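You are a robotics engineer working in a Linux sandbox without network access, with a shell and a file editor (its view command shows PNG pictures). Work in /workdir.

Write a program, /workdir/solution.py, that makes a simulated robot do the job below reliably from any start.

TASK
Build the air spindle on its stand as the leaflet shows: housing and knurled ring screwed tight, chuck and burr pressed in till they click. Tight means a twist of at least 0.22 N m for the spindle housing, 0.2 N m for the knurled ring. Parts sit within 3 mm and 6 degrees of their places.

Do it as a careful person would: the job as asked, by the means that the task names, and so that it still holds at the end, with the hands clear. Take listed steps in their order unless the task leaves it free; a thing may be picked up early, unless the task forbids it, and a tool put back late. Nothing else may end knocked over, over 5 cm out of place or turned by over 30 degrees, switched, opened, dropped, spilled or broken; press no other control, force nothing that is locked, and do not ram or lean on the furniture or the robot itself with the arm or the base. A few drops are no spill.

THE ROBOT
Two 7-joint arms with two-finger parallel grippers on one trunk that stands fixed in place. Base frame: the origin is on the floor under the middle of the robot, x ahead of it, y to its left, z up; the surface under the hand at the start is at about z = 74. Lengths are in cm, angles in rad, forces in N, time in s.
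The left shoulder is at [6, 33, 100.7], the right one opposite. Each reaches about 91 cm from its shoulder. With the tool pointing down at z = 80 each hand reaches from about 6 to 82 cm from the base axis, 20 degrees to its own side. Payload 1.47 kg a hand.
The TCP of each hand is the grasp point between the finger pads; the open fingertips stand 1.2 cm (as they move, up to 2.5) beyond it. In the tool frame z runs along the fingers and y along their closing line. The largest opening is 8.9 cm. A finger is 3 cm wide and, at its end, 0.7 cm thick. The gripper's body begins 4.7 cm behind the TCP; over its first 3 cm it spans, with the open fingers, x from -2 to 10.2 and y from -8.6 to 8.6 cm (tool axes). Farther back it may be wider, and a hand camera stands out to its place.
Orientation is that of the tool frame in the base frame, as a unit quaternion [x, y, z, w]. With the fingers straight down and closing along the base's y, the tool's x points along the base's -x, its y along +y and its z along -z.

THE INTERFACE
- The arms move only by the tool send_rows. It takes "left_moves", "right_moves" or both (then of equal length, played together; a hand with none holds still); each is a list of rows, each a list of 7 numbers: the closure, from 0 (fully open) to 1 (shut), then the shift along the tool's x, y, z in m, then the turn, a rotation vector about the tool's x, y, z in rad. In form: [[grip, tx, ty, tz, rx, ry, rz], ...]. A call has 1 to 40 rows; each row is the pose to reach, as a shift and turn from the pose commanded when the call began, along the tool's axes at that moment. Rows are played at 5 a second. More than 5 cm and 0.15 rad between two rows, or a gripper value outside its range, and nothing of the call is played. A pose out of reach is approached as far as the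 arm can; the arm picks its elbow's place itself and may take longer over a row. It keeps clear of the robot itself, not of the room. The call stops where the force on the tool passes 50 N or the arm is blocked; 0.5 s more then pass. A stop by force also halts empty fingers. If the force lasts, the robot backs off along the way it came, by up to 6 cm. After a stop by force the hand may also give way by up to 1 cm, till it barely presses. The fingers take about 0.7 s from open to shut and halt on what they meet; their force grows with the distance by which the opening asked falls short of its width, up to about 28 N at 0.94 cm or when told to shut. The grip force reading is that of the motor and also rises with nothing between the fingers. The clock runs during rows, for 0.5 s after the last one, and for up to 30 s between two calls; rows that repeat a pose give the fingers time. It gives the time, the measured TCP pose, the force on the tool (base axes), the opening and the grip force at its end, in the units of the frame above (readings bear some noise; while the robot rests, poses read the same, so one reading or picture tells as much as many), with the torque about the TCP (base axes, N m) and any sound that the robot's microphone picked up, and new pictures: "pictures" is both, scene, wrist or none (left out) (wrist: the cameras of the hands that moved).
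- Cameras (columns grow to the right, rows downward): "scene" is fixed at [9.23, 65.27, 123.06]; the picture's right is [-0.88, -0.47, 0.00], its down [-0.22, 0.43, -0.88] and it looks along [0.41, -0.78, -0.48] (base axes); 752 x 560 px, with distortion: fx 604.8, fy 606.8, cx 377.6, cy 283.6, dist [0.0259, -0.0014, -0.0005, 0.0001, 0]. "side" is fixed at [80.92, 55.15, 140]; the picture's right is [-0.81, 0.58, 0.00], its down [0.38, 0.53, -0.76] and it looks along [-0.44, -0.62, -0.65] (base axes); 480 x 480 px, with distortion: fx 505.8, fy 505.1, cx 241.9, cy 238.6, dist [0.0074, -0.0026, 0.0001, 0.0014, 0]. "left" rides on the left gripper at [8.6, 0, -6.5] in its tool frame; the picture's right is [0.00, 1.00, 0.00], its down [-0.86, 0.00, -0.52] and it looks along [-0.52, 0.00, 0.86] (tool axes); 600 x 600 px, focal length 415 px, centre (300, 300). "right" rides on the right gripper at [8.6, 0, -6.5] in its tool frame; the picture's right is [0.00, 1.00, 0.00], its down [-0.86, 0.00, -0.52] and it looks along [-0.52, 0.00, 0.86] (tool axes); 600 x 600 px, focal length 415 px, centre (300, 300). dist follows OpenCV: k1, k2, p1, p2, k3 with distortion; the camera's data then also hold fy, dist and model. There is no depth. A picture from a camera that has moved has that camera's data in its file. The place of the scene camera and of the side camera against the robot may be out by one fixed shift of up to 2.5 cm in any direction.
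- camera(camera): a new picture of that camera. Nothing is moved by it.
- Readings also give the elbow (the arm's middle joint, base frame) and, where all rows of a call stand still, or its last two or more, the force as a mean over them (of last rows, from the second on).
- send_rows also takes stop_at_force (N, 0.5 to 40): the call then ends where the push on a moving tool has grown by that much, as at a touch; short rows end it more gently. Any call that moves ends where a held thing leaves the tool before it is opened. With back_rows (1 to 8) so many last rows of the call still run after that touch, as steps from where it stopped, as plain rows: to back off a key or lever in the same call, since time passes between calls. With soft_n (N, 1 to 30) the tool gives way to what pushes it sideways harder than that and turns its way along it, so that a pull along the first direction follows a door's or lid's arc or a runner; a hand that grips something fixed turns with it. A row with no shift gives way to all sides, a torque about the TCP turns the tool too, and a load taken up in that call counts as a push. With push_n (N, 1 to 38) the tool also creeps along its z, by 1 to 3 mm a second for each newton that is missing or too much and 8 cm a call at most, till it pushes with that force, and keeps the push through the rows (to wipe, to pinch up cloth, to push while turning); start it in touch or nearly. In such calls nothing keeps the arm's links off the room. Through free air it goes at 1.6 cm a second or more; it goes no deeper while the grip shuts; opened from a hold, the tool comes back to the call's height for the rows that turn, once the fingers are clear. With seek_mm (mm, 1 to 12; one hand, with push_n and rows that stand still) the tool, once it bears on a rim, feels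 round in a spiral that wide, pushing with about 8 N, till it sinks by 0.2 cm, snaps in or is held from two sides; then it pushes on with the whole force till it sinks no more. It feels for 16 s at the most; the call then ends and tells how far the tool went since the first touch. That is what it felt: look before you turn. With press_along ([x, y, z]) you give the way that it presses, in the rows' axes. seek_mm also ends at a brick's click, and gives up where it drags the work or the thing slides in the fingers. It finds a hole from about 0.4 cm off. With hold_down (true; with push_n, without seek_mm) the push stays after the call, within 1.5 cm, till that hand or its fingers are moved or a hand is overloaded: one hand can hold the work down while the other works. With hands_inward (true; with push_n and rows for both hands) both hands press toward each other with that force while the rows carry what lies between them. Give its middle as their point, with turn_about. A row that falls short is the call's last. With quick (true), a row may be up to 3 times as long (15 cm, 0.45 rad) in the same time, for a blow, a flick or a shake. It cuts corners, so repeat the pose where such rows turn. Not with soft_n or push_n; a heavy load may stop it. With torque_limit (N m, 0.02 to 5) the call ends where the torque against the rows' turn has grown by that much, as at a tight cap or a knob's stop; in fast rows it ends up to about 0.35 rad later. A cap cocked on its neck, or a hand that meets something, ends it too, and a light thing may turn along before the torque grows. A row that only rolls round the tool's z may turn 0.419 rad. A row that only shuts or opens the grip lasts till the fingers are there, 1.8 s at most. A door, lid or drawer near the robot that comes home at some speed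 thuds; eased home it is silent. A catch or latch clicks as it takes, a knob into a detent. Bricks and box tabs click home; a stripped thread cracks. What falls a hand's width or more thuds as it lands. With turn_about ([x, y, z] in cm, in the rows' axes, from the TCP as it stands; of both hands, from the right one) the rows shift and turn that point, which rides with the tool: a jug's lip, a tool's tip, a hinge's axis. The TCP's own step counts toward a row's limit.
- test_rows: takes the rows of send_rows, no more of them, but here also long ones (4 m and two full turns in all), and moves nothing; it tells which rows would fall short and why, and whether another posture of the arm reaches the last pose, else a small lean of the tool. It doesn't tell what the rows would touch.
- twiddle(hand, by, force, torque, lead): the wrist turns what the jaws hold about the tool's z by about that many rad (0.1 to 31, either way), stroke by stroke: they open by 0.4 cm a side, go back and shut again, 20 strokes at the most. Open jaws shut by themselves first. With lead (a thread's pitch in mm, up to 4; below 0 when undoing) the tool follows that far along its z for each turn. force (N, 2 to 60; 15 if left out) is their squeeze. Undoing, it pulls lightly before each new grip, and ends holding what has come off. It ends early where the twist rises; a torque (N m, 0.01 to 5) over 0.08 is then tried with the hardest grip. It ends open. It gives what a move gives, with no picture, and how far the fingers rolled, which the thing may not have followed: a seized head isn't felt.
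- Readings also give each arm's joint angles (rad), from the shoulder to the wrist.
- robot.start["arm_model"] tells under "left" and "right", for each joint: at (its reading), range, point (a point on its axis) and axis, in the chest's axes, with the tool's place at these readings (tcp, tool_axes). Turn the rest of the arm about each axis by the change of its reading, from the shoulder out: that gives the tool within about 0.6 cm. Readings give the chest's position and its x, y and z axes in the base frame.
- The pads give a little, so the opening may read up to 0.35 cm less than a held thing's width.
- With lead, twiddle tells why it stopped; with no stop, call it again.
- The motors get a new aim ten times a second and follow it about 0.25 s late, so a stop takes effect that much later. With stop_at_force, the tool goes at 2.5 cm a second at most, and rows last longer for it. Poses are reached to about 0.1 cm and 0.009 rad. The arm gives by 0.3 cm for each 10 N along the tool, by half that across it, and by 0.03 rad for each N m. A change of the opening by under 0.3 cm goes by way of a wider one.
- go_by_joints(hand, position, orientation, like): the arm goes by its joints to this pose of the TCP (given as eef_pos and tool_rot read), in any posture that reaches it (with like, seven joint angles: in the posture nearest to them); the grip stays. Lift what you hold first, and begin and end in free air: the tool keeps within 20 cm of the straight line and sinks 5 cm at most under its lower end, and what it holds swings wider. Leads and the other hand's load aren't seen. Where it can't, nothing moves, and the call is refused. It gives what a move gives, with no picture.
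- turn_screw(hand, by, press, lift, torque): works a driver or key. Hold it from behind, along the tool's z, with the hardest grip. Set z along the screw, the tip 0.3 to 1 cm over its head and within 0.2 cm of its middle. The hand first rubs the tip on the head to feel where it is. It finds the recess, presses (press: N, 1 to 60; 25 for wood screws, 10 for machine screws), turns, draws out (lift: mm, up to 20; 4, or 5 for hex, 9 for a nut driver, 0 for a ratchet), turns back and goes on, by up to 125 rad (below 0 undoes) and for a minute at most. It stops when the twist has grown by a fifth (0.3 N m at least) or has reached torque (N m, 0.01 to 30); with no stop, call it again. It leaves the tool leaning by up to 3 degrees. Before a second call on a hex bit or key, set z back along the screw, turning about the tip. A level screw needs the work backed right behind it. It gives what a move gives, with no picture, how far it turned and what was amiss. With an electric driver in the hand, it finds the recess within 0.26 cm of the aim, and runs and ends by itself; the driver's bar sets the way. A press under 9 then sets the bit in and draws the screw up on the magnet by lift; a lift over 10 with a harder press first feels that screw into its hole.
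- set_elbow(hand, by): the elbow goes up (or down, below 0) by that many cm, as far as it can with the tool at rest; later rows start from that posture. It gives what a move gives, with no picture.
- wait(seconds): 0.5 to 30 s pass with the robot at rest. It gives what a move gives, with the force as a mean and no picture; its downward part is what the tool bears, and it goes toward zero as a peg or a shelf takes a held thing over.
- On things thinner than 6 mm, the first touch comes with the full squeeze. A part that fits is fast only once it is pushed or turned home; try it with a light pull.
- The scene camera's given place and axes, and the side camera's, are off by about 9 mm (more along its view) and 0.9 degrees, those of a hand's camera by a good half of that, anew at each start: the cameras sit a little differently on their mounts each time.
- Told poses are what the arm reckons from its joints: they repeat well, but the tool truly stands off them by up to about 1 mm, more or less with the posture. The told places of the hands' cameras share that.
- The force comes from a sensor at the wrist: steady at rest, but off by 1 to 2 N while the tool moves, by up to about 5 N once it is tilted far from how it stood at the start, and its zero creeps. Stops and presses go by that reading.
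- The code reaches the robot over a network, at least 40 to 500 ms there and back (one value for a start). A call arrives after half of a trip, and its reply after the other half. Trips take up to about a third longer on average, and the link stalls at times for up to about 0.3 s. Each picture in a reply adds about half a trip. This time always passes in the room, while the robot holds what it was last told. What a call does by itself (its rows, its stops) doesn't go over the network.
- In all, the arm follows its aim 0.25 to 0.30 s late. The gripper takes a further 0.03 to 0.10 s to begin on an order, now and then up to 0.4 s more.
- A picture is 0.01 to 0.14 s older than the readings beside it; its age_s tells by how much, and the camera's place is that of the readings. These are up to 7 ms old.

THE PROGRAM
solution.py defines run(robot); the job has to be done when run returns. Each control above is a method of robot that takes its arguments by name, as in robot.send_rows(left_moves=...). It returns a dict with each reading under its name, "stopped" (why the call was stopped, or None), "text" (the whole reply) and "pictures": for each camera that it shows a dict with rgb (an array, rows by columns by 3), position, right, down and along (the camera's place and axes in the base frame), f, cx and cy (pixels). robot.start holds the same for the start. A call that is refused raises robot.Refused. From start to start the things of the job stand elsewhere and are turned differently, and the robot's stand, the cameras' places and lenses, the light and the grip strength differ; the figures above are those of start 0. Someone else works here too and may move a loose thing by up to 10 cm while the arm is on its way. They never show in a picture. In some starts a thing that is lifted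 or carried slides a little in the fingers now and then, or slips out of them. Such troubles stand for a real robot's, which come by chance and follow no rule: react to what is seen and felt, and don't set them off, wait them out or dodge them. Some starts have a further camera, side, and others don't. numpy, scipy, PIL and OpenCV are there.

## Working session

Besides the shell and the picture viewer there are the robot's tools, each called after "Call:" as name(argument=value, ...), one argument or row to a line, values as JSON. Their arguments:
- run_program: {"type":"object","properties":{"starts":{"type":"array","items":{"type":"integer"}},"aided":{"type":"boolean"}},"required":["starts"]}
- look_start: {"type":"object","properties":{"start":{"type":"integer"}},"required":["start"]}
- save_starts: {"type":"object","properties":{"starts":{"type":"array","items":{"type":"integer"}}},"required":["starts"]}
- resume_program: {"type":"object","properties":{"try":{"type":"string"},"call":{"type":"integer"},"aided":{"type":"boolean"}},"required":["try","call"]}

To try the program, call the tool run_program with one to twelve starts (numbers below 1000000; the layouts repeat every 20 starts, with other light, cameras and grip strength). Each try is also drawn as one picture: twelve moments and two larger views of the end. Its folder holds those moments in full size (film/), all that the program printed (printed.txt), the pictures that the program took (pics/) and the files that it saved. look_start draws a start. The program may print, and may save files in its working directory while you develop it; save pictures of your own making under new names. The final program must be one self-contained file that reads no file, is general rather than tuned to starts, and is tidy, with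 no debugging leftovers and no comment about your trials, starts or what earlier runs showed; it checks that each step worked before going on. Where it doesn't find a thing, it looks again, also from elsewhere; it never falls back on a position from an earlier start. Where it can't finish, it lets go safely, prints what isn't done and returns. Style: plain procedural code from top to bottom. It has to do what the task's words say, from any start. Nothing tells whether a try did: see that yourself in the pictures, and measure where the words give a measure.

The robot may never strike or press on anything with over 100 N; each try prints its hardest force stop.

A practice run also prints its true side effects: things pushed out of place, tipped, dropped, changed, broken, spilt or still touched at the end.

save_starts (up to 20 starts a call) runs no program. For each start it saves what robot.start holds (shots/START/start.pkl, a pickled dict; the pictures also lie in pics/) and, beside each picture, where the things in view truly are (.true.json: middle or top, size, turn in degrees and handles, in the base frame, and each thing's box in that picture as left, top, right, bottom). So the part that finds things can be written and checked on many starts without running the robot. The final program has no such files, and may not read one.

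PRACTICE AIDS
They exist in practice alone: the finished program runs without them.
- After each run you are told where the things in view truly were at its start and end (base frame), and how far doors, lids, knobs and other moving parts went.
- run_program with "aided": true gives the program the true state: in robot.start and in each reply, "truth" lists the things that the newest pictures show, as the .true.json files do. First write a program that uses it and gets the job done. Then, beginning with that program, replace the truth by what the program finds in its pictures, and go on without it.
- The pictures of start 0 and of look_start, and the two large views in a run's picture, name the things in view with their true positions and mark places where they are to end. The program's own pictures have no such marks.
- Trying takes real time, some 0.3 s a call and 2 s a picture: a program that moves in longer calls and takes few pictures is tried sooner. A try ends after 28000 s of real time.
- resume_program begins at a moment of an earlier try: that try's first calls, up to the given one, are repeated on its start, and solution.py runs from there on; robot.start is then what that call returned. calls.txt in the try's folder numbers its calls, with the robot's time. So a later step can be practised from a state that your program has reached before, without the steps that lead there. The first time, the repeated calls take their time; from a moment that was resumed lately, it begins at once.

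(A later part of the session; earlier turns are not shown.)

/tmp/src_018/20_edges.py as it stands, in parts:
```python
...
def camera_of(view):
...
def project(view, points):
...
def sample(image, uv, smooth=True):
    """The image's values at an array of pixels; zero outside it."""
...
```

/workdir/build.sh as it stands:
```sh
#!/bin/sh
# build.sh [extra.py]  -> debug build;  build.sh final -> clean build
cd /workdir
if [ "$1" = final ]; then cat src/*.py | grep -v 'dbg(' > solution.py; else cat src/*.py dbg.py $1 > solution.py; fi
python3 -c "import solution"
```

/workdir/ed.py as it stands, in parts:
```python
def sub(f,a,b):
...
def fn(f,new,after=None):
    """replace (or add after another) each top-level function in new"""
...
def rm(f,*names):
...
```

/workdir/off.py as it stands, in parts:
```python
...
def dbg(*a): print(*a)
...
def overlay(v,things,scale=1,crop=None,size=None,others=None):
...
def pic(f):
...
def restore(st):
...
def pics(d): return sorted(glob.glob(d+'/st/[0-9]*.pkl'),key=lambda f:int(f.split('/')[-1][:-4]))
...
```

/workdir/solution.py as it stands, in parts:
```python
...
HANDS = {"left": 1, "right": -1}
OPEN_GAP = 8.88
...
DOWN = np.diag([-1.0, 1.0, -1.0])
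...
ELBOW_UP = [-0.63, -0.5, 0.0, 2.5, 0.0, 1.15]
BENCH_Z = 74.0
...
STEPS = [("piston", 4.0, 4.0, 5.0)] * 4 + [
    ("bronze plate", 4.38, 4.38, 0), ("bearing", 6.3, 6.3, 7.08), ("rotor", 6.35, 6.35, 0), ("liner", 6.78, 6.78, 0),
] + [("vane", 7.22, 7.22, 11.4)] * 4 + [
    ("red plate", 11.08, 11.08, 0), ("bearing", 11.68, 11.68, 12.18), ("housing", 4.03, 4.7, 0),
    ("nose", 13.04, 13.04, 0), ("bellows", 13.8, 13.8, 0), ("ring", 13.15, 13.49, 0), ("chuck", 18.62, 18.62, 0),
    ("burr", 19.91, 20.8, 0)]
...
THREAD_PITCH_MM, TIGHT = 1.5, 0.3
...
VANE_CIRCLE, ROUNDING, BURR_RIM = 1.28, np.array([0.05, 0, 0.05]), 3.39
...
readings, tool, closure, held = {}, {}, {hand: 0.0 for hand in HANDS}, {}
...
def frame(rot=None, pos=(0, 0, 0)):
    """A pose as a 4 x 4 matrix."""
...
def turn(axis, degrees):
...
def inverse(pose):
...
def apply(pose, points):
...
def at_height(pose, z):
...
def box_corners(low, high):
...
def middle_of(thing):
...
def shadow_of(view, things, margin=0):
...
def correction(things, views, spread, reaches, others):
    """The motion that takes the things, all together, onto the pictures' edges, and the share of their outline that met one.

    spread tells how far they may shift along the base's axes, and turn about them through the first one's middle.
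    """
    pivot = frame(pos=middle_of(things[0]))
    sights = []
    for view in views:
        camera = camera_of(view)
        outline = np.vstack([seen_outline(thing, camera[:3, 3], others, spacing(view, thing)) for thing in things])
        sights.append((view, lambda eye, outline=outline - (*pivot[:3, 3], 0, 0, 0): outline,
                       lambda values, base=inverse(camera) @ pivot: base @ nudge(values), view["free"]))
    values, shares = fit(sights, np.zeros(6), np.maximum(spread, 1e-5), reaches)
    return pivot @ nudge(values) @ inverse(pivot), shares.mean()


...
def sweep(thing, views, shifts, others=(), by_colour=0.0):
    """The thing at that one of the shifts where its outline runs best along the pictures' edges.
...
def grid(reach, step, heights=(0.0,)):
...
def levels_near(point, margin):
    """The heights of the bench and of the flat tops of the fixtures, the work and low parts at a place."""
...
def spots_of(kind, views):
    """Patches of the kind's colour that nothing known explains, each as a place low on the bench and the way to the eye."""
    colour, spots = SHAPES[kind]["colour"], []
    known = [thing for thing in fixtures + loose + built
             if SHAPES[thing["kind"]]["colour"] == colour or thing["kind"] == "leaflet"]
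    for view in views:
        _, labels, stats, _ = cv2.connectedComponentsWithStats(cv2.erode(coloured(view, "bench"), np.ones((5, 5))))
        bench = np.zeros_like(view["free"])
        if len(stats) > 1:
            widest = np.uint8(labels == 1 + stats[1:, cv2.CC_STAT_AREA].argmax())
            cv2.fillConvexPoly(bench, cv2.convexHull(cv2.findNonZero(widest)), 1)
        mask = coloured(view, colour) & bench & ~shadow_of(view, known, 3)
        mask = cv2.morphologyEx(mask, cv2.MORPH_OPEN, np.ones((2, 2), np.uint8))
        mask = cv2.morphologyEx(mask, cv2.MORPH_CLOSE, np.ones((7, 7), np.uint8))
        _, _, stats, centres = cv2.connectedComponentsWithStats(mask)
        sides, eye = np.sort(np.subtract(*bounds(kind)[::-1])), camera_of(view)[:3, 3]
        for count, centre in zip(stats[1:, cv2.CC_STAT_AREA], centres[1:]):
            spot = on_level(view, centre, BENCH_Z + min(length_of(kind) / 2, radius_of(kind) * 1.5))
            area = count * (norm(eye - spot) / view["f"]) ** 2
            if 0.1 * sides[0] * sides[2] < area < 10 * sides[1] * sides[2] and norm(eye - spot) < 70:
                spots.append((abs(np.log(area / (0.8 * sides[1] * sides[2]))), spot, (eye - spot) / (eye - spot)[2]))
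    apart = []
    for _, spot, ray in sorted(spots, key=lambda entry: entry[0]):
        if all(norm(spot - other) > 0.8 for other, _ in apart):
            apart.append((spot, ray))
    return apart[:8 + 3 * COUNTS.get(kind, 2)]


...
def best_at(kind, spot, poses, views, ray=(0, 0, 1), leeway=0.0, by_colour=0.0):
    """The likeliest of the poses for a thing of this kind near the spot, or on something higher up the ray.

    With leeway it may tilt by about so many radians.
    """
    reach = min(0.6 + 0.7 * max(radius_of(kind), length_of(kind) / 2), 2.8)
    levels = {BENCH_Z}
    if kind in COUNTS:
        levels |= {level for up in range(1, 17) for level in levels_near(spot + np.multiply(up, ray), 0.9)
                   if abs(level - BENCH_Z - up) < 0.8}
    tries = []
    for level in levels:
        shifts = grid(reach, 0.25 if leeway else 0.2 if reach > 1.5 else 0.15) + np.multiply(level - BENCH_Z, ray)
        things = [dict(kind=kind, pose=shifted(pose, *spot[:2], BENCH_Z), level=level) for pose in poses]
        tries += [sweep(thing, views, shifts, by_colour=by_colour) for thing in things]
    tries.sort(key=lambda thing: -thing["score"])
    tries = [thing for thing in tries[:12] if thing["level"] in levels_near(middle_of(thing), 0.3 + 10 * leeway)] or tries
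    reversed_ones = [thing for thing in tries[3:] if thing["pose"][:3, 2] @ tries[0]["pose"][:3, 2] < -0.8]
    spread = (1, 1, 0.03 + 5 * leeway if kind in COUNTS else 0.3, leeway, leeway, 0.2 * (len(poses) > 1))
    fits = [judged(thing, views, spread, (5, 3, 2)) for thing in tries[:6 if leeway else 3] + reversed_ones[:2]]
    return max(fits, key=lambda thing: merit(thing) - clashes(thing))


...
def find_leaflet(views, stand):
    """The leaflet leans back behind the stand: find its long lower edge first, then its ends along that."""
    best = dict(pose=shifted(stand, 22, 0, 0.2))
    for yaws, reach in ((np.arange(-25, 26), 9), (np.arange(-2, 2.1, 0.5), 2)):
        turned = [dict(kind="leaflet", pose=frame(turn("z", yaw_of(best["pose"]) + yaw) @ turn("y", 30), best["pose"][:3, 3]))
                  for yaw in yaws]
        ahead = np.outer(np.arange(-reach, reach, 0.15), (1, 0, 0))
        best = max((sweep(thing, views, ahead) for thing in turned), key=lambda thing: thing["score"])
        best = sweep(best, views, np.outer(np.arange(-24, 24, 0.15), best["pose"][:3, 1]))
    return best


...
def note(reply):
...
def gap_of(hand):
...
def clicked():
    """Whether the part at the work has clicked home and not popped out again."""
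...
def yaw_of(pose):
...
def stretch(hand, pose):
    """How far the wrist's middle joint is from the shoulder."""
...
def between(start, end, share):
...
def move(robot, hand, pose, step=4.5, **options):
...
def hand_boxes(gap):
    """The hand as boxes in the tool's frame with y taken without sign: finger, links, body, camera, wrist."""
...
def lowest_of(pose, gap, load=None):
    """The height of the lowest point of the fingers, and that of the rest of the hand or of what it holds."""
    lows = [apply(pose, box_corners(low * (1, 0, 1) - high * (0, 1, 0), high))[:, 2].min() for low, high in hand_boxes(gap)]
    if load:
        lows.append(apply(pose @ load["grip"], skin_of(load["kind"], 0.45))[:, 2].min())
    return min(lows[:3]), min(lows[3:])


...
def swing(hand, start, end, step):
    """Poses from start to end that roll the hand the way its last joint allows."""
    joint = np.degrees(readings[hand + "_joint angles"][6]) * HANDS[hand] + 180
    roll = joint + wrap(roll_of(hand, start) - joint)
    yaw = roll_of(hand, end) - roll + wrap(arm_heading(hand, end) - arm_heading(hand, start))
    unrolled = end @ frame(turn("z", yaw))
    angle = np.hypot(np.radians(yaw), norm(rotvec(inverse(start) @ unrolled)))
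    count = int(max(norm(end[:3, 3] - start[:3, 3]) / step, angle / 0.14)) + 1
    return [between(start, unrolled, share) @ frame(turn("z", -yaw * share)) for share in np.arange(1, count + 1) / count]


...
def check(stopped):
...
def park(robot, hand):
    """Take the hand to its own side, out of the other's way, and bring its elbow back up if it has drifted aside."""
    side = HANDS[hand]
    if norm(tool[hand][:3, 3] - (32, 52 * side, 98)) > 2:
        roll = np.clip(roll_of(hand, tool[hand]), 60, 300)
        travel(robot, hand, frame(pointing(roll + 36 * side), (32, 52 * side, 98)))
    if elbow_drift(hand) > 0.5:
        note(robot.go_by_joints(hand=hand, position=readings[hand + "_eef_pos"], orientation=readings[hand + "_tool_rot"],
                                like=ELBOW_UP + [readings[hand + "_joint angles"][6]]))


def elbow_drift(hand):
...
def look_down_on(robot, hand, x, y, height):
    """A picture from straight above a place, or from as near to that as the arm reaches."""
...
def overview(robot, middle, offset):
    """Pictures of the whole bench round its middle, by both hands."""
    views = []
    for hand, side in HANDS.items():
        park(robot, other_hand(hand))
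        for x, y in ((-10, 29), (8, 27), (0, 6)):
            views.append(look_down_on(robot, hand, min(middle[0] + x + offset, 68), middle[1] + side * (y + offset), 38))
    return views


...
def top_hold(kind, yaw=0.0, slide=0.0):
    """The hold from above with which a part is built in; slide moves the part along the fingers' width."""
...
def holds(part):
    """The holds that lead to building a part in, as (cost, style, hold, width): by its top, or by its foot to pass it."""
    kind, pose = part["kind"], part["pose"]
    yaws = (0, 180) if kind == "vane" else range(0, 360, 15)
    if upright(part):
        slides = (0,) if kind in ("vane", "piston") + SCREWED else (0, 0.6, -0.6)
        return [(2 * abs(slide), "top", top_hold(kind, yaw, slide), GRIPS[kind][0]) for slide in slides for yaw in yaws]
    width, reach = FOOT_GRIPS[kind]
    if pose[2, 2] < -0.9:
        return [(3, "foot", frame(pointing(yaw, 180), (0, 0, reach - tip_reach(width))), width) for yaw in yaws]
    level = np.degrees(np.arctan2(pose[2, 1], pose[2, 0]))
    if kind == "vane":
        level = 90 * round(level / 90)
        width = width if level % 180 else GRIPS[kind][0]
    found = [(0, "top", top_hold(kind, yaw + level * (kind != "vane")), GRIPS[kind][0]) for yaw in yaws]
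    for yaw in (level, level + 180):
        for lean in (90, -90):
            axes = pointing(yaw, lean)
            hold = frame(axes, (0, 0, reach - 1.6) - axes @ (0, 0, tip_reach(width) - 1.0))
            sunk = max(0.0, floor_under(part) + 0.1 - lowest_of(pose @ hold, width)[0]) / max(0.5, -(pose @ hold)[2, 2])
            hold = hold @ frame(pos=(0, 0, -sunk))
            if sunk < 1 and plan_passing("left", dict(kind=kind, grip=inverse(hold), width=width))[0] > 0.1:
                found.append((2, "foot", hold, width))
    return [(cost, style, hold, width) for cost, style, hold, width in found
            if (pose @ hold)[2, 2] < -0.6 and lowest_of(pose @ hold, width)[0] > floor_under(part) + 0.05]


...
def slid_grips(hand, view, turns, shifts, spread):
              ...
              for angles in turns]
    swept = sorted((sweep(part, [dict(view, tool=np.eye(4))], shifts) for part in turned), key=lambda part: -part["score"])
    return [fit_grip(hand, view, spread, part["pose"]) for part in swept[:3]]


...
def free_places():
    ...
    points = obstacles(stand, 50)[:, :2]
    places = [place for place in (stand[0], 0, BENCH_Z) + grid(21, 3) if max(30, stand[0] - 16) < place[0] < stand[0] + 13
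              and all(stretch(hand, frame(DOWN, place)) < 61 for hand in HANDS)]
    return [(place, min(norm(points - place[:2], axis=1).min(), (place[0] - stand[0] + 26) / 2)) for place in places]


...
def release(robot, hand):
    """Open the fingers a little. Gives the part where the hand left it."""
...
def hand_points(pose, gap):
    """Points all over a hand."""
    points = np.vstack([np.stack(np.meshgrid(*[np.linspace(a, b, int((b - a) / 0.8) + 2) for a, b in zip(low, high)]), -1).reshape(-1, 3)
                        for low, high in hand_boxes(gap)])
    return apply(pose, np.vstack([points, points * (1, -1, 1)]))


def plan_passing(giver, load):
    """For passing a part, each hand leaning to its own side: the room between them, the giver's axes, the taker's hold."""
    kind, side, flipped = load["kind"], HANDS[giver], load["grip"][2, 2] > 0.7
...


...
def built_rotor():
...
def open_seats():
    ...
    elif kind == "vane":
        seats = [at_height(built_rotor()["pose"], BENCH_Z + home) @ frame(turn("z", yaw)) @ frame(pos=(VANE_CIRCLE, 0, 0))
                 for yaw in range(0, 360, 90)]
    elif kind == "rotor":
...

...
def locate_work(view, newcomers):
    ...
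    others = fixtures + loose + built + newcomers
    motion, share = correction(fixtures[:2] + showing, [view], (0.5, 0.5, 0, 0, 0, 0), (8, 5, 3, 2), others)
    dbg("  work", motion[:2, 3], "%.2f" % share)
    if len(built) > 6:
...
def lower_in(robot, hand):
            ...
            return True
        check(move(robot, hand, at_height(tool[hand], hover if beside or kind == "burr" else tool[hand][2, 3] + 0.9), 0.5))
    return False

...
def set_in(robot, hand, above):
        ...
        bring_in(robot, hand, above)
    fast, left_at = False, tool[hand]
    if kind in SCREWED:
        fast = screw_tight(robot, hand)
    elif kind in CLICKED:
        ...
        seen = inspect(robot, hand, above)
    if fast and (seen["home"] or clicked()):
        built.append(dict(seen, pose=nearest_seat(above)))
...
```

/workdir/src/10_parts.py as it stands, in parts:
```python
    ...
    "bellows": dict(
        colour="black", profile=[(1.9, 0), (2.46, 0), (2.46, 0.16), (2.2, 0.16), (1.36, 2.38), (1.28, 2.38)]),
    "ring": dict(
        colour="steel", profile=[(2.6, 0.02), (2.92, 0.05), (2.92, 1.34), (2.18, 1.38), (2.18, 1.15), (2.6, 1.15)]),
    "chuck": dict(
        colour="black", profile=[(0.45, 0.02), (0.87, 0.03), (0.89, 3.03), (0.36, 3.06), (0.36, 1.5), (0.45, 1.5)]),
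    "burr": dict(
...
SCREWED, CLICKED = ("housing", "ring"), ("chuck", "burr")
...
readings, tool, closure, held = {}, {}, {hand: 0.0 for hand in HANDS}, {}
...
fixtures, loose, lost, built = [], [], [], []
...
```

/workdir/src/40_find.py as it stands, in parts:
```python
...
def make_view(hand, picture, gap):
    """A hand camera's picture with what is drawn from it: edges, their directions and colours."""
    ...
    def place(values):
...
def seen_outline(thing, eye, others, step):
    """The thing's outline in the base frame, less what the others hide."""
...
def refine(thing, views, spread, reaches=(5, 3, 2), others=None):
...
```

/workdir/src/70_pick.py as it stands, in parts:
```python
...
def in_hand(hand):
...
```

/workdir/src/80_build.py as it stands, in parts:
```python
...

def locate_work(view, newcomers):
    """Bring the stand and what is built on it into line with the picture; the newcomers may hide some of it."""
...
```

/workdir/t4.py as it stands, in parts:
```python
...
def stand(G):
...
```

```bash
cd /workdir && cat ed.py off.py x_stress.py && cat t43.py && awk 'length>120 {print FILENAME": "FNR": "length}' src/*.py
```

```text
def sub(f,a,b):
    f=F(f); s=open(f).read(); assert s.count(a)==1,(f,s.count(a),a); open(f,'w').write(s.replace(a,b))
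def F(f):
    import glob; return glob.glob(f'/workdir/src/{f}*.py')[0] if f[:1].isdigit() else f
def fn(f,new,after=None):
    """replace (or add after another) each top-level function in new"""
    import re
    f=F(f); s=open(f).read()
    for blk in re.split(r'\n\n\n+',new.strip('\n')):
        name=re.search(r'^def (\w+)',blk,re.M).group(1)
        pat=lambda n:re.search(r'^(@.*\n)?def %s\(.*?(?=\n\n\n|\n*\Z)'.replace('(@.*\\n)?','(@[^\\n]*\\n)?')%n,s,re.M|re.S)
        m=pat(name)
        if m: s=s[:m.start()]+blk+s[m.end():]
        elif after: m=pat(after); s=s[:m.end()]+'\n\n\n'+blk+s[m.end():]
        else: s=s.rstrip('\n')+'\n\n\n'+blk+'\n\n\n'
        after=name
    open(f,'w').write(s)
def rm(f,*names):
    import re
    f=F(f); s=open(f).read()
    for n in names:
        s,k=re.subn(r'^(@[^\n]*\n)?def %s\(.*?(\n\n\n|\Z)'%n,'',s,flags=re.M|re.S); assert k==1,n
    open(f,'w').write(s)
import os; os.environ["OMP_NUM_THREADS"]=os.environ["OPENBLAS_NUM_THREADS"]="1"
import glob,pickle,time,sys,json
from mont import mont
for f in sorted(glob.glob('/workdir/src/[0-8]*.py')): exec(compile(open(f).read(),f,'exec'))
def dbg(*a): print(*a)
np.set_printoptions(precision=2,suppress=True,linewidth=180)
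N={'float piston':'piston','bronze end plate':'bronze plate','red end plate':'red plate','ball bearing':'bearing','slotted rotor':'rotor','motor liner':'liner','spindle nose':'nose','rubber bellows':'bellows','fibre vane':'vane'}
def overlay(v,things,scale=1,crop=None,size=None,others=None):
    im=np.clip(v['image'][...,::-1],0,255).astype(np.uint8); lo=np.zeros(2)
    if crop is not None:
        uv=project(v,apply(things[0]['pose'],box_corners(*bounds(things[0]['kind'])))); c=(uv.min(0)+uv.max(0))/2; r=int((uv.max(0)-uv.min(0)).max()/2+crop); lo=(c-r).astype(int)
        im=cv2.getRectSubPix(im,(2*r+1,2*r+1),tuple(float(x) for x in lo+r))
    if size: scale=size/im.shape[0]
    im=cv2.resize(im,None,fx=scale,fy=scale,interpolation=cv2.INTER_CUBIC)
    for i,t in enumerate(things):
        uv=project(v,seen_outline(t,camera_of(v)[:3,3],things if others is None else others,0.12)[:,:3]); uv=uv[sample(v['free'],uv,False)>0]
        for u in ((uv-lo+.5)*scale-.5)[::1 if im.shape[0]>150 else 4]: cv2.circle(im,tuple(int(c*16) for c in u),8 if im.shape[0]>150 else 1,(0,255,0) if i==0 or crop is None else (255,255,0),-1,cv2.LINE_AA,4)
    return im
def pic(f):
    h,g,p,st,tr=pickle.load(open(f,'rb')); p=dict(p); p['rgb']=cv2.imdecode(p['rgb'],1); return h,g,p,st,tr
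def restore(st):
    for k,v in st.items():
        g=globals()[k]; g.clear(); (g.update if isinstance(g,dict) else g.extend)(v)
def startpic(d,h):
    p=json.load(open(f'{d}/pics/000_{h}.json')); p['rgb']=cv2.imread(f'{d}/pics/000_{h}.png')[...,::-1]; return p
def pics(d): return sorted(glob.glob(d+'/st/[0-9]*.pkl'),key=lambda f:int(f.split('/')[-1][:-4]))
def uncache():
    for f in (section_of,rims_of,skin_of,resting_poses): f.cache_clear()
def pfit(cases,kind,prof,p0,spread,iters=(6,4,3,2,2,1.5),psp=0.3):
    """cases: list of (thing, views, others). prof(p)->profile. Joint fit of the profile and the poses."""
    p=np.array(p0,float); n=len(p); things=[dict(c[0]) for c in cases]
    for reach in iters:
        SHAPES[kind]['profile']=prof(p); uncache(); P0=np.array(prof(p),float); dP=[(np.array(prof(p+1e-4*e),float)-P0)/1e-4 for e in np.eye(n)]
        J=[];O=[];S=[]
        for ci,(t,(_,views,others)) in enumerate(zip(things,cases)):
            for v in views:
                pts=seen_outline(t,camera_of(v)[:3,3],others,0.08); uv=project(v,pts[:,:3]); ok=sample(v['free'],uv,False)>0; pts=pts[ok]; uv=uv[ok]
                if len(pts)<5: continue
                nr=unit(project(v,pts[:,:3]+.01*pts[:,3:])-uv)[:,::-1]*(1,-1)
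                loc=apply(inverse(t['pose']),pts[:,:3]); rz=np.stack([np.hypot(loc[:,0],loc[:,1]),loc[:,2]],1)
                a=P0[:-1];d=P0[1:]-a; s=np.clip(((rz[:,None]-a)*d).sum(2)/np.maximum((d*d).sum(1),1e-9),0,1); k=norm(a+s[...,None]*d-rz[:,None],axis=2).argmin(1); s=s[np.arange(len(k)),k][:,None]
                j=np.zeros((len(pts),n+6*len(cases))); rad=unit(loc*(1,1,0))
                for i in range(n):
                    q=dP[i][k]*(1-s)+dP[i][k+1]*s; j[:,i]=((project(v,apply(t['pose'],loc+1e-4*(rad*q[:,:1]+q[:,1:]*(0,0,1))))-uv)*nr).sum(1)/1e-4
                m=middle_of(t)
                for i,e in enumerate(np.eye(6)): j[:,n+6*ci+i]=((project(v,apply(nudge(1e-4*e),pts[:,:3]-m)+m)-uv)*nr).sum(1)/1e-4
                o,st=edges_across(v,uv,nr,reach); J.append(j);O.append(o);S.append(st/v['edge_floor'])
        J,O,S=map(np.concatenate,(J,O,S)); tr=np.where(S>1,S/(S+3),0); ch=np.zeros(J.shape[1]); r=np.arange(len(J)); sp=np.r_[[psp]*n,np.tile(np.maximum(spread,1e-5),len(cases))]
        for w in np.geomspace(reach*.8,max(.25*reach,.6),5):
            W=tr/(1+((O-(J@ch)[:,None])/w)**2)**2; c=W.argmax(1); ww=W[r,c]/(2*w)**2; H=J.T@(ww[:,None]*J)+np.diag(sp**-2); ch=np.linalg.solve(H,J.T@(ww*O[r,c]))
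        p+=ch[:n]
        for ci,t in enumerate(things):
            pv=frame(pos=middle_of(t)); t['pose']=pv@nudge(ch[n+6*ci:n+6*ci+6])@inverse(pv)@t['pose']
    SHAPES[kind]['profile']=prof(p); uncache()
    print(kind,p.round(3).tolist(),'sd',np.sqrt(np.diag(np.linalg.inv(H)))[:n].round(3).tolist())
    return things
def st(f):
    restore(pickle.load(open(f,'rb')))
    for h,s in HANDS.items(): tool[h]=frame(pointing(90*s),(32,52*s,98)); readings[h+'_joint angles']=[0]*7; readings[h+'_finger_gap']=5
STRESS={"*":0.3,"piston":0.15,"vane":0.2}
# replay the first two search views of every episode, with and without the colour term
from t39 import *
import off
def one(a):
    run,kind,ns,first=a
    vs=[load(run,n) for n in ns[:2]]; out=[]; keep=list(loose)
    for w in (0,.4):
        off.__dict__['BYC']=w; loose[:]=keep; t0=time.process_time()
        f=find(kind,1,vs,loose,SURE); out.append((f[0] if f else None,time.process_time()-t0))
    d=lambda t:'none' if t is None else '%s up %.2f %.2f'%(middle_of(t).round(1),t['pose'][2,2],t['score'])
    (a,ta),(b,tb)=out
    same=(a is None and b is None) or (a is not None and b is not None and norm(middle_of(a)-middle_of(b))<.2 and abs(a['score']-b['score'])<.06)
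    return same,a is None,ta,tb,f'{run} {kind} {ns[0]} ({len(ns)}): {d(a)} | {d(b)}'
if __name__=='__main__':
    J=[(run,k,ns,f) for run in sorted(x[5:] for a in sys.argv[1:] for x in glob.glob('runs/'+a+'*')) for k,ns,f,_ in episodes(run) if 'in seat' not in f]
    from multiprocessing import Pool
    R=Pool(2).map(one,J,1)
    for r in R:
        if not r[0] or r[1]: print(r[4])
    print(len(R),'cpu',sum(r[2] for r in R),sum(r[3] for r in R))
src/40_find.py: 87: 125
src/40_find.py: 227: 124
src/40_find.py: 276: 122
src/40_find.py: 386: 126
src/50_move.py: 171: 124
src/50_move.py: 192: 122
src/50_move.py: 283: 122
src/60_survey.py: 30: 121
src/60_survey.py: 82: 143
src/70_pick.py: 16: 122
src/70_pick.py: 184: 123
src/70_pick.py: 229: 204
src/70_pick.py: 283: 122
src/70_pick.py: 324: 161
src/70_pick.py: 340: 185
src/70_pick.py: 392: 137
src/70_pick.py: 398: 123
src/70_pick.py: 449: 146
src/80_build.py: 18: 122
src/80_build.py: 138: 123
src/80_build.py: 189: 123
```

```bash
cd /workdir && cp -r src /tmp/src_020 && cat > /tmp/e1.py <<'EOF'
import sys; sys.path.insert(0,'/workdir')
from ed import *
sub('10','''        colour="black", profile=[(0.45, 0.02), (0.87, 0.03), (0.89, 3.03), (0.36, 3.06), (0.36, 1.5), (0.45, 1.5)]),''',
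'''        colour="black",
        profile=[(0.45, 0.02), (0.86, 0.03), (0.91, 3.03), (0.74, 3.19), (0.4, 3.19), (0.4, 1.5), (0.45, 1.5)]),''')
fn('80','''
def in_sight(thing, view, others, newcomers):
    """Whether the fingers and the newcomers leave enough of a thing's outline in sight to judge it."""
    whole, left = (seen_outline(thing, camera_of(view)[:3, 3], hiding, 0.12) for hiding in (others, others + newcomers))
    return sample(view["free"], project(view, left[:, :3]), False).sum() > max(100, 0.5 * len(whole))


def count_built(views, newcomers):
    """How many parts are still built in, by the topmost one that the pictures show in its place."""
    count = len(built)
    while count and built[count - 1]["kind"] not in SCREWED + CLICKED + ("piston",):
        top = next(thing for thing in reversed(built[:count]) if thing["kind"] != "vane")
        others = [thing for thing in fixtures + loose + built[:count] if thing is not top]
        shares = [refine(top, [view], (0.2, 0.2, 0.03, 0, 0, 0), (6, 4, 2), others + newcomers)["share"]
                  for view in views if in_sight(top, view, others, newcomers)]
        if max(shares, default=1) > 0.3:
            break
        dbg("GONE", built[count - 1]["kind"], "from the work", shares)
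        count -= 1
    return count
''',after='locate_work')
EOF
python3 /tmp/e1.py && grep -n "^def " src/80_build.py | head -12
cat > t46.py <<'EOF'
# how much of the top part is in sight while aiming
from off import *
import off
def one(f):
    h,g,p,s,tr=pic(f); restore(s)
    if h not in held or not built or len(built)<5 or len(built)>15: return None
    v=make_view(h,p,g); tool[h]=v['tool']
    part=in_hand(h)
    if norm(part['pose'][:2,3]-fixtures[0]['pose'][:2,3])>2.2 or built[-1]['kind'] in SCREWED: return None
    off.dbg=lambda *a:None
    locate_work(v,[part])
    top=next(t for t in reversed(built) if t['kind']!='vane'); others=[t for t in fixtures+loose+built if t is not top]
    whole,left=(seen_outline(top,camera_of(v)[:3,3],x,0.12) for x in (others,others+[part]))
    n=sample(v['free'],project(v,left[:,:3]),False).sum()
    return part['kind'],top['kind'],f,n,len(whole),refine(top,[v],(.2,.2,.03,0,0,0),(6,4,2),others+[part])['share']
if __name__=='__main__':
    from multiprocessing import Pool
    R=[r for r in Pool(2).map(one,[f for a in sys.argv[1:] for d in sorted(glob.glob('runs/'+a+'*')) for f in pics(d)],8) if r]
    for k in sorted({r[:2] for r in R}):
        A=np.array([(r[3],r[3]/r[4],r[5]) for r in R if r[:2]==k]); print(k,len(A),'n',np.percentile(A[:,0],(0,50,100)),'frac',np.percentile(A[:,1],(0,50,100)),'share',np.percentile(A[:,2],(0,10,50,100)))
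    for r in R:
        if r[5]<.36 and r[3]>60: print(r)
EOF
time python3 t46.py 020 019
```

```text
3:def top_of_work():
7:def built_rotor():
11:def open_seats():
31:def nearest_seat(pose):
35:def plan_setting(hand, load):
50:def locate_work(view, newcomers):
65:def in_sight(thing, view, others, newcomers):
71:def count_built(views, newcomers):
86:def check_work(views):
93:def aim(robot, hand):
116:def lower_in(robot, hand):
147:def screw_tight(robot, hand):
('bearing', 'bronze plate') 24 n [256.  303.5 328. ] frac [0.54 0.64 0.69] share [0.41 0.55 0.63 0.75]
('bearing', 'red plate') 23 n [282. 293. 308.] frac [0.86 0.89 0.94] share [0.59 0.6  0.7  0.82]
('housing', 'bearing') 27 n [ 15.  79. 147.] frac [0.07 0.39 0.71] share [0.   0.   0.22 0.54]
('liner', 'rotor') 24 n [154.  188.5 210. ] frac [0.54 0.66 0.74] share [0.44 0.57 0.64 0.77]
('red plate', 'liner') 24 n [331. 344. 356.] frac [0.75 0.78 0.81] share [0.37 0.43 0.63 0.75]
('rotor', 'bearing') 24 n [ 95.  152.5 177. ] frac [0.43 0.69 0.8 ] share [0.55 0.7  0.8  0.91]
('vane', 'liner') 95 n [466. 469. 472.] frac [1. 1. 1.] share [0.52 0.59 0.68 0.86]
('housing', 'bearing', 'runs/020_start115/st/275.pkl', np.uint64(131), 204, np.float64(0.2900763358778626))
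('housing', 'bearing', 'runs/020_start40/st/239.pkl', np.uint64(114), 206, np.float64(0.3333333333333333))
('housing', 'bearing', 'runs/020_start44/st/282.pkl', np.uint64(98), 205, np.float64(0.22448979591836735))
('housing', 'bearing', 'runs/020_start50/st/229.pkl', np.uint64(117), 206, np.float64(0.3504273504273504))
('housing', 'bearing', 'runs/020_start56/st/231.pkl', np.uint64(100), 206, np.float64(0.33))
('housing', 'bearing', 'runs/020_start57/st/245.pkl', np.uint64(113), 206, np.float64(0.3185840707964602))
('housing', 'bearing', 'runs/020_start59/st/248.pkl', np.uint64(107), 203, np.float64(0.2336448598130841))
('housing', 'bearing', 'runs/020_start59/st/266.pkl', np.uint64(114), 205, np.float64(0.34210526315789475))
('housing', 'bearing', 'runs/020_start65/st/268.pkl', np.uint64(83), 206, np.float64(0.1686746987951807))
('housing', 'bearing', 'runs/020_start69/st/218.pkl', np.uint64(79), 203, np.float64(0.35443037974683544))
real	0m58.381s
user	1m42.806s
sys	0m4.475s
```

```bash
cd /workdir && cat > t47.py <<'EOF'
from off import *
ims=[]
for f in ['runs/020_start115/st/275.pkl','runs/020_start59/st/248.pkl','runs/020_start57/st/245.pkl']:
    h,g,p,s,tr=pic(f); restore(s); v=make_view(h,p,g); tool[h]=v['tool']; part=in_hand(h); locate_work(v,[part])
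    top=built[-1]
    ims.append(overlay(v,[top,built[-2],part],crop=90,size=400,others=fixtures+built+[part]))
cv2.imwrite('v/a.png',np.hstack(ims))
EOF
rm -f v/a.png; python3 t47.py
```

```text
  work [-0.07  0.01] 0.56
  top [0.01 0.01] 0.49
  work [-0.05 -0.08] 0.50
  top [ 0.01 -0.01] 0.30
  work [ 0.04 -0.03] 0.43
  top [0.   0.02] 0.39
```

View /workdir/v/a.png

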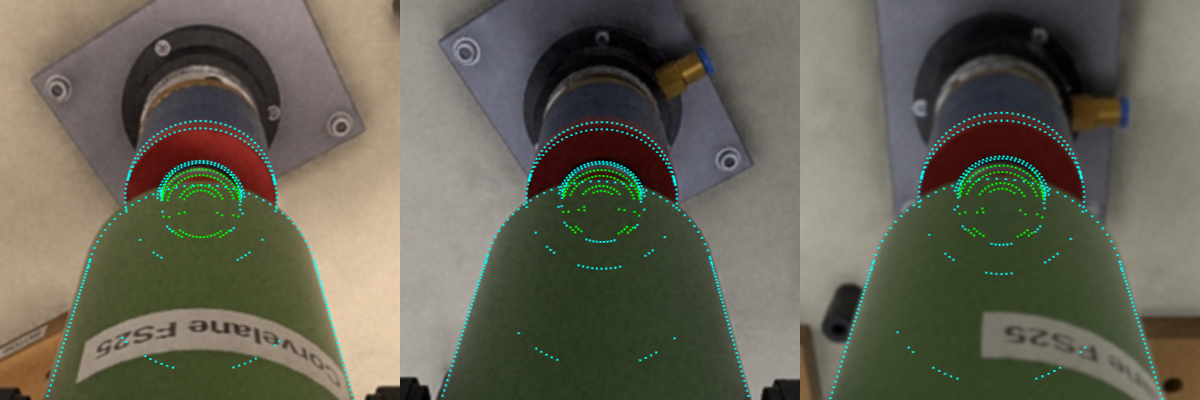

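```bash
cd /workdir && cat > /tmp/e2.py <<'EOF'
import sys; sys.path.insert(0,'/workdir')
from ed import *
rm('80','in_sight')
fn('80','''
def count_built(views, newcomers):
    """How many parts are still built in, by the topmost one that the pictures show in its place."""
    count = len(built)
    views = [dict(view, free=view["free"] & ~shadow_of(view, newcomers, 1)) for view in views]
    while count and built[count - 1]["kind"] not in SCREWED + CLICKED + ("piston",):
        top = next(thing for thing in reversed(built[:count]) if thing["kind"] != "vane")
        others = [thing for thing in fixtures + loose + built[:count] if thing is not top]
        outlines = [project(view, seen_outline(top, camera_of(view)[:3, 3], others, 0.12)[:, :3]) for view in views]
        shares = [refine(top, [view], (0.2, 0.2, 0.03, 0, 0, 0), (6, 4, 2), others)["share"]
                  for view, outline in zip(views, outlines) if sample(view["free"], outline, False).sum() > 100]
        if max(shares, default=1) > 0.3:
            break
        dbg("GONE", built[count - 1]["kind"], "from the work", shares)
        count -= 1
    return count


def screw_tight(robot, hand):
    """Turn the part that rests on its thread till the twist at the wrist shows that it is tight.

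    Tells whether it is, and whether it was turned as far as its way home takes.
    """
    kind, home, rest, _ = STEPS[len(built)]
    x, _, z = held[hand]["grip"][:3, 3] - inverse(top_hold(kind))[:3, 3]
    if abs(x) > 0.12 or abs(z) > 0.2 or held[hand]["grip"][2, 2] > -0.9995:
        release(robot, hand)
        resting = at_height(fixtures[0]["pose"], BENCH_Z + rest)
        check(move(robot, hand, resting @ top_hold(kind, yaw_of(tool[hand]) - yaw_of(resting)), 0.3))
    held.pop(hand, None)
    rolled = 0.0
    for _ in range(5):
        reply = note(robot.twiddle(hand=hand, by=30, force=25, torque=TIGHT, lead=THREAD_PITCH_MM))
        closure[hand] = 1 - gap_of(hand) / OPEN_GAP
        rolled += reply.get("fingers rolled", 0.0)
        dbg("  rolled", rolled)
        if reply["stopped"]:
            wound_down = rolled / (2 * np.pi) * THREAD_PITCH_MM / 10
            return "torque asked for" in reply["stopped"], wound_down > 0.8 * (rest - home)
    return False, False
''')
sub('80','''    fast, left_at = False, tool[hand]
    if kind in SCREWED:
        fast = screw_tight(robot, hand)''','''    fast, wound_down, left_at = False, False, tool[hand]
    if kind in SCREWED:
        fast, wound_down = screw_tight(robot, hand)''')
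sub('80','if fast and (seen["home"] or clicked()):','if fast and (seen["home"] or wound_down or clicked()):')
sub('80','''            wound_down = rolled / (2 * np.pi) * THREAD_PITCH_MM / 10
            return "torque asked for" in reply["stopped"], wound_down > 0.8 * (rest - home)''','''            sunk = rolled / (2 * np.pi) * THREAD_PITCH_MM / 10
            return "torque asked for" in reply["stopped"], sunk > 0.8 * (rest - home)''')
# long lines
sub('40','''    """The motion that takes the things, all together, onto the pictures' edges, and the share of their outline that met one.
''','''    """The motion that takes the things together onto the pictures' edges, and the share of their outline that met one.
''')
sub('40','''    """Patches of the kind's colour that nothing known explains, each as a place low on the bench and the way to the eye."""''',
'''    """Unexplained patches of the kind's colour, each as a place low on the bench and the way from there to the eye."""''')
sub('40','''    tries = [thing for thing in tries[:12] if thing["level"] in levels_near(middle_of(thing), 0.3 + 10 * leeway)] or tries
''','''    borne = [thing for thing in tries[:12] if thing["level"] in levels_near(middle_of(thing), 0.3 + 10 * leeway)]
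    tries = borne or tries
''')
sub('40','''        turned = [dict(kind="leaflet", pose=frame(turn("z", yaw_of(best["pose"]) + yaw) @ turn("y", 30), best["pose"][:3, 3]))
                  for yaw in yaws]''','''        turned = [dict(kind="leaflet", pose=frame(turn("z", yaw) @ turn("y", 30), best["pose"][:3, 3]))
                  for yaw in yaw_of(best["pose"]) + yaws]''')
sub('50','''    lows = [apply(pose, box_corners(low * (1, 0, 1) - high * (0, 1, 0), high))[:, 2].min() for low, high in hand_boxes(gap)]''',
'''    lows = [apply(pose, box_corners(low * (1, 0, 1) - high * (0, 1, 0), high))[:, 2].min()
            for low, high in hand_boxes(gap)]''')
sub('50','''    return [between(start, unrolled, share) @ frame(turn("z", -yaw * share)) for share in np.arange(1, count + 1) / count]''',
'''    shares = np.arange(1, count + 1) / count
    return [between(start, unrolled, share) @ frame(turn("z", -yaw * share)) for share in shares]''')
sub('50','''    if elbow_drift(hand) > 0.5:
        note(robot.go_by_joints(hand=hand, position=readings[hand + "_eef_pos"], orientation=readings[hand + "_tool_rot"],
                                like=ELBOW_UP + [readings[hand + "_joint angles"][6]]))''','''    joints = readings[hand + "_joint angles"]
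    if abs(joints[2]) > 0.5:
        note(robot.go_by_joints(hand=hand, position=readings[hand + "_eef_pos"],
                                orientation=readings[hand + "_tool_rot"], like=ELBOW_UP + [joints[6]]))''')
rm('50','elbow_drift')
sub('60','''            views.append(look_down_on(robot, hand, min(middle[0] + x + offset, 68), middle[1] + side * (y + offset), 38))''',
'''            place = min(middle[0] + x + offset, 68), middle[1] + side * (y + offset)
            views.append(look_down_on(robot, hand, *place, 38))''')
sub('70','''    """The holds that lead to building a part in, as (cost, style, hold, width): by its top, or by its foot to pass it."""''',
'''    """The holds for building a part in, as (cost, style, hold, width): by its top, or by its foot to pass it over."""''')
sub('70','''    swept = sorted((sweep(part, [dict(view, tool=np.eye(4))], shifts) for part in turned), key=lambda part: -part["score"])
''','''    swept = [sweep(part, [dict(view, tool=np.eye(4))], shifts) for part in turned]
    swept.sort(key=lambda part: -part["score"])
''')
sub('70','''    places = [place for place in (stand[0], 0, BENCH_Z) + grid(21, 3) if max(30, stand[0] - 16) < place[0] < stand[0] + 13
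              and all(stretch(hand, frame(DOWN, place)) < 61 for hand in HANDS)]''','''    places = [place for place in (stand[0], 0, BENCH_Z) + grid(21, 3)
              if max(30, stand[0] - 16) < place[0] < stand[0] + 13
              and all(stretch(hand, frame(DOWN, place)) < 61 for hand in HANDS)]''')
sub('70','''    points = np.vstack([np.stack(np.meshgrid(*[np.linspace(a, b, int((b - a) / 0.8) + 2) for a, b in zip(low, high)]), -1).reshape(-1, 3)
                        for low, high in hand_boxes(gap)])''','''    points = np.vstack([list(itertools.product(*[np.linspace(a, b, int((b - a) / 0.8) + 2) for a, b in box.T]))
                        for box in hand_boxes(gap)])''')
sub('70','''    """For passing a part, each hand leaning to its own side: the room between them, the giver's axes, the taker's hold."""''',
'''    """Each hand leans to its own side to pass a part: the room between them, the giver's axes, the taker's hold."""''')
sub('80','''        seats = [at_height(built_rotor()["pose"], BENCH_Z + home) @ frame(turn("z", yaw)) @ frame(pos=(VANE_CIRCLE, 0, 0))
                 for yaw in range(0, 360, 90)]''','''        hub = at_height(built_rotor()["pose"], BENCH_Z + home)
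        seats = [hub @ frame(turn("z", yaw)) @ frame(pos=(VANE_CIRCLE, 0, 0)) for yaw in range(0, 360, 90)]''')
sub('80','''        check(move(robot, hand, at_height(tool[hand], hover if beside or kind == "burr" else tool[hand][2, 3] + 0.9), 0.5))
''','''        height = hover if beside or kind == "burr" else tool[hand][2, 3] + 0.9
        check(move(robot, hand, at_height(tool[hand], height), 0.5))
''')
sub('80','motion, share = correction(fixtures[:2]','motion, _ = correction(fixtures[:2]')
sub('80','''dbg("  work", motion[:2, 3], "%.2f" % share)''','''dbg("  work", motion[:2, 3], "%.2f" % _)''')
EOF
python3 /tmp/e2.py && grep -n elbow_drift src/*; ./build.sh final && awk 'length>120 {print FNR": "length}' solution.py; wc -l solution.py; python3 -m pyflakes solution.py 2>&1 | head
cat > lint.py <<'EOF'
import ast,re
src=open('/workdir/solution.py').read(); t=ast.parse(src)
loads={n.id for n in ast.walk(t) if isinstance(n,ast.Name) and isinstance(n.ctx,ast.Load)}
for n in t.body:
    if isinstance(n,ast.FunctionDef):
        if n.name not in loads: print('unused function',n.name)
        L={x.id for x in ast.walk(n) if isinstance(x,ast.Name) and isinstance(x.ctx,ast.Load)}
        S={x.id for x in ast.walk(n) if isinstance(x,ast.Name) and isinstance(x.ctx,ast.Store)}|{a.arg for a in n.args.args}
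        for v in S-L-{'_'}: print('unused var',n.name,v)
    elif isinstance(n,ast.Assign):
        for x in ast.walk(n):
            if isinstance(x,ast.Name) and isinstance(x.ctx,ast.Store) and x.id not in loads: print('unused const',x.id)
print(re.findall(r'.*(?:dbg|truth|Spy|pickle|open\().*',src))
EOF
python3 lint.py
sed -i 's/    n=sample(v\[.free.\],project(v,left\[:,:3\]),False).sum()/    v=dict(v,free=v["free"]\&~shadow_of(v,[part],1)); n=sample(v["free"],project(v,whole[:,:3]),False).sum()/; s/(6,4,2),others+\[part\])/(6,4,2),others)/' t46.py; python3 t46.py 020 019
```

```text
1882: 123
2028 solution.py
python3.13: No module named pyflakes
unused function run
[]
('bearing', 'bronze plate') 24 n [242. 289. 302.] frac [0.51 0.61 0.64] share [0.49 0.57 0.66 0.76]
('bearing', 'red plate') 23 n [270. 284. 301.] frac [0.82 0.86 0.91] share [0.6  0.61 0.71 0.83]
('housing', 'bearing') 27 n [ 0.  0. 57.] frac [0.   0.   0.28] share [0. 0. 0. 1.]
('liner', 'rotor') 24 n [146. 167. 191.] frac [0.51 0.58 0.67] share [0.48 0.59 0.7  0.82]
('red plate', 'liner') 24 n [308.  324.5 337. ] frac [0.69 0.73 0.76] share [0.39 0.46 0.65 0.79]
('rotor', 'bearing') 24 n [ 78. 132. 158.] frac [0.35 0.6  0.71] share [0.55 0.77 0.87 0.95]
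('vane', 'liner') 95 n [466. 469. 472.] frac [1. 1. 1.] share [0.52 0.59 0.68 0.86]
```

```bash
cd /workdir && cat > /tmp/e3.py <<'EOF'
import sys; sys.path.insert(0,'/workdir')
from ed import *
fn('80','''
def count_built(views, newcomers):
    """How many parts are still built in: one that the pictures show missing has taken all above it along."""
    count = len(built)
    views = [dict(view, free=view["free"] & ~shadow_of(view, newcomers, 1)) for view in views]
    for number, part in reversed([entry for entry in enumerate(built) if entry[1]["kind"] != "vane"]):
        if part["kind"] in SCREWED + CLICKED + ("piston",):
            break
        others = [thing for thing in fixtures + loose + built[:count] if thing is not part]
        outlines = [project(view, seen_outline(part, camera_of(view)[:3, 3], others, 0.12)[:, :3]) for view in views]
        shares = [refine(part, [view], (0.2, 0.2, 0.03, 0, 0, 0), (6, 4, 2), others)["share"]
                  for view, outline in zip(views, outlines) if sample(view["free"], outline, False).sum() > 100]
        dbg("  standing", part["kind"], np.round(shares, 2))
        if max(shares, default=0) > 0.3:
            break
        if shares:
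            dbg("GONE", part["kind"], "from the work")
            count = number
    return count
''')
EOF
python3 /tmp/e3.py; ./build.sh final; awk 'length>120' solution.py
cat > t46.py <<'EOF'
# count_built on all aiming pictures
from off import *
import off
def one(f):
    h,g,p,s,tr=pic(f); restore(s)
    if h not in held or not built or len(built)<5: return None
    v=make_view(h,p,g); tool[h]=v['tool']
    part=in_hand(h)
    if norm(part['pose'][:2,3]-fixtures[0]['pose'][:2,3])>2.2 or built[-1]['kind'] in SCREWED: return None
    log=[]
    off.dbg=lambda *a:log.append(a)
    locate_work(v,[part])
    c=count_built([v],[part])
    l=[(a[1],a[2][0]) for a in log if a[0]=='  standing' and len(a[2])]
    return (part['kind'],l[0][0] if l else '-',f,len(built)-c,l[0][1] if l else 1)
if __name__=='__main__':
    from multiprocessing import Pool
    R=[r for r in Pool(2).map(one,[f for a in sys.argv[1:] for d in sorted(glob.glob('runs/'+a+'*')) for f in pics(d)],8) if r]
    for k in sorted({r[:2] for r in R}):
        A=np.array([r[4] for r in R if r[:2]==k]); print(k,len(A),'share',np.percentile(A,(0,10,50,100)))
    for r in R:
        if r[4]<.36: print(r)
EOF
python3 t46.py 020 019 018
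```

```text
    if high["score"] > low["score"] + 0.12 and high["pose"][2, 3] > home["pose"][2, 3] + (0.6 if kind == "vane" else 0.35):
('bearing', 'bronze plate') 24 share [0.49 0.57 0.66 0.76]
('bearing', 'red plate') 23 share [0.6  0.61 0.71 0.83]
('bellows', 'nose') 22 share [0.63 0.69 0.81 0.88]
('burr', '-') 40 share [1. 1. 1. 1.]
('housing', '-') 1 share [1. 1. 1. 1.]
('housing', 'liner') 12 share [0.39 0.42 0.71 0.8 ]
('housing', 'red plate') 14 share [0.45 0.51 0.7  0.77]
('liner', 'rotor') 24 share [0.48 0.59 0.69 0.82]
('red plate', 'liner') 24 share [0.39 0.47 0.65 0.79]
('ring', 'bellows') 21 share [0.41 0.43 0.49 0.63]
('rotor', 'bearing') 20 share [0.55 0.79 0.87 0.95]
('rotor', 'bronze plate') 4 share [0.62 0.64 0.7  0.74]
('vane', 'liner') 95 share [0.52 0.59 0.68 0.86]
```

```bash
cd /workdir && cat > /tmp/e4.py <<'EOF'
import sys; sys.path.insert(0,'/workdir')
from ed import *
sub('80','''    if high["score"] > low["score"] + 0.12 and high["pose"][2, 3] > home["pose"][2, 3] + (0.6 if kind == "vane" else 0.35):
''','''    proud = high["pose"][2, 3] - home["pose"][2, 3]
    if high["score"] > low["score"] + 0.12 and proud > (0.6 if kind == "vane" else 0.35):
''')
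EOF
python3 /tmp/e4.py; ./build.sh final; python3 lint.py; python3 - <<'EOF'
import solution as s, numpy as np
print(s.hand_points(np.eye(4),3).shape)
import time; t=time.time(); s.hand_points(np.eye(4),3); print(time.time()-t)
EOF
df -h /workdir | tail -1
```

```text
unused function run
[]
(11112, 3)
0.005280494689941406
/dev/vda        252G  9.3G   72G  12% /
```

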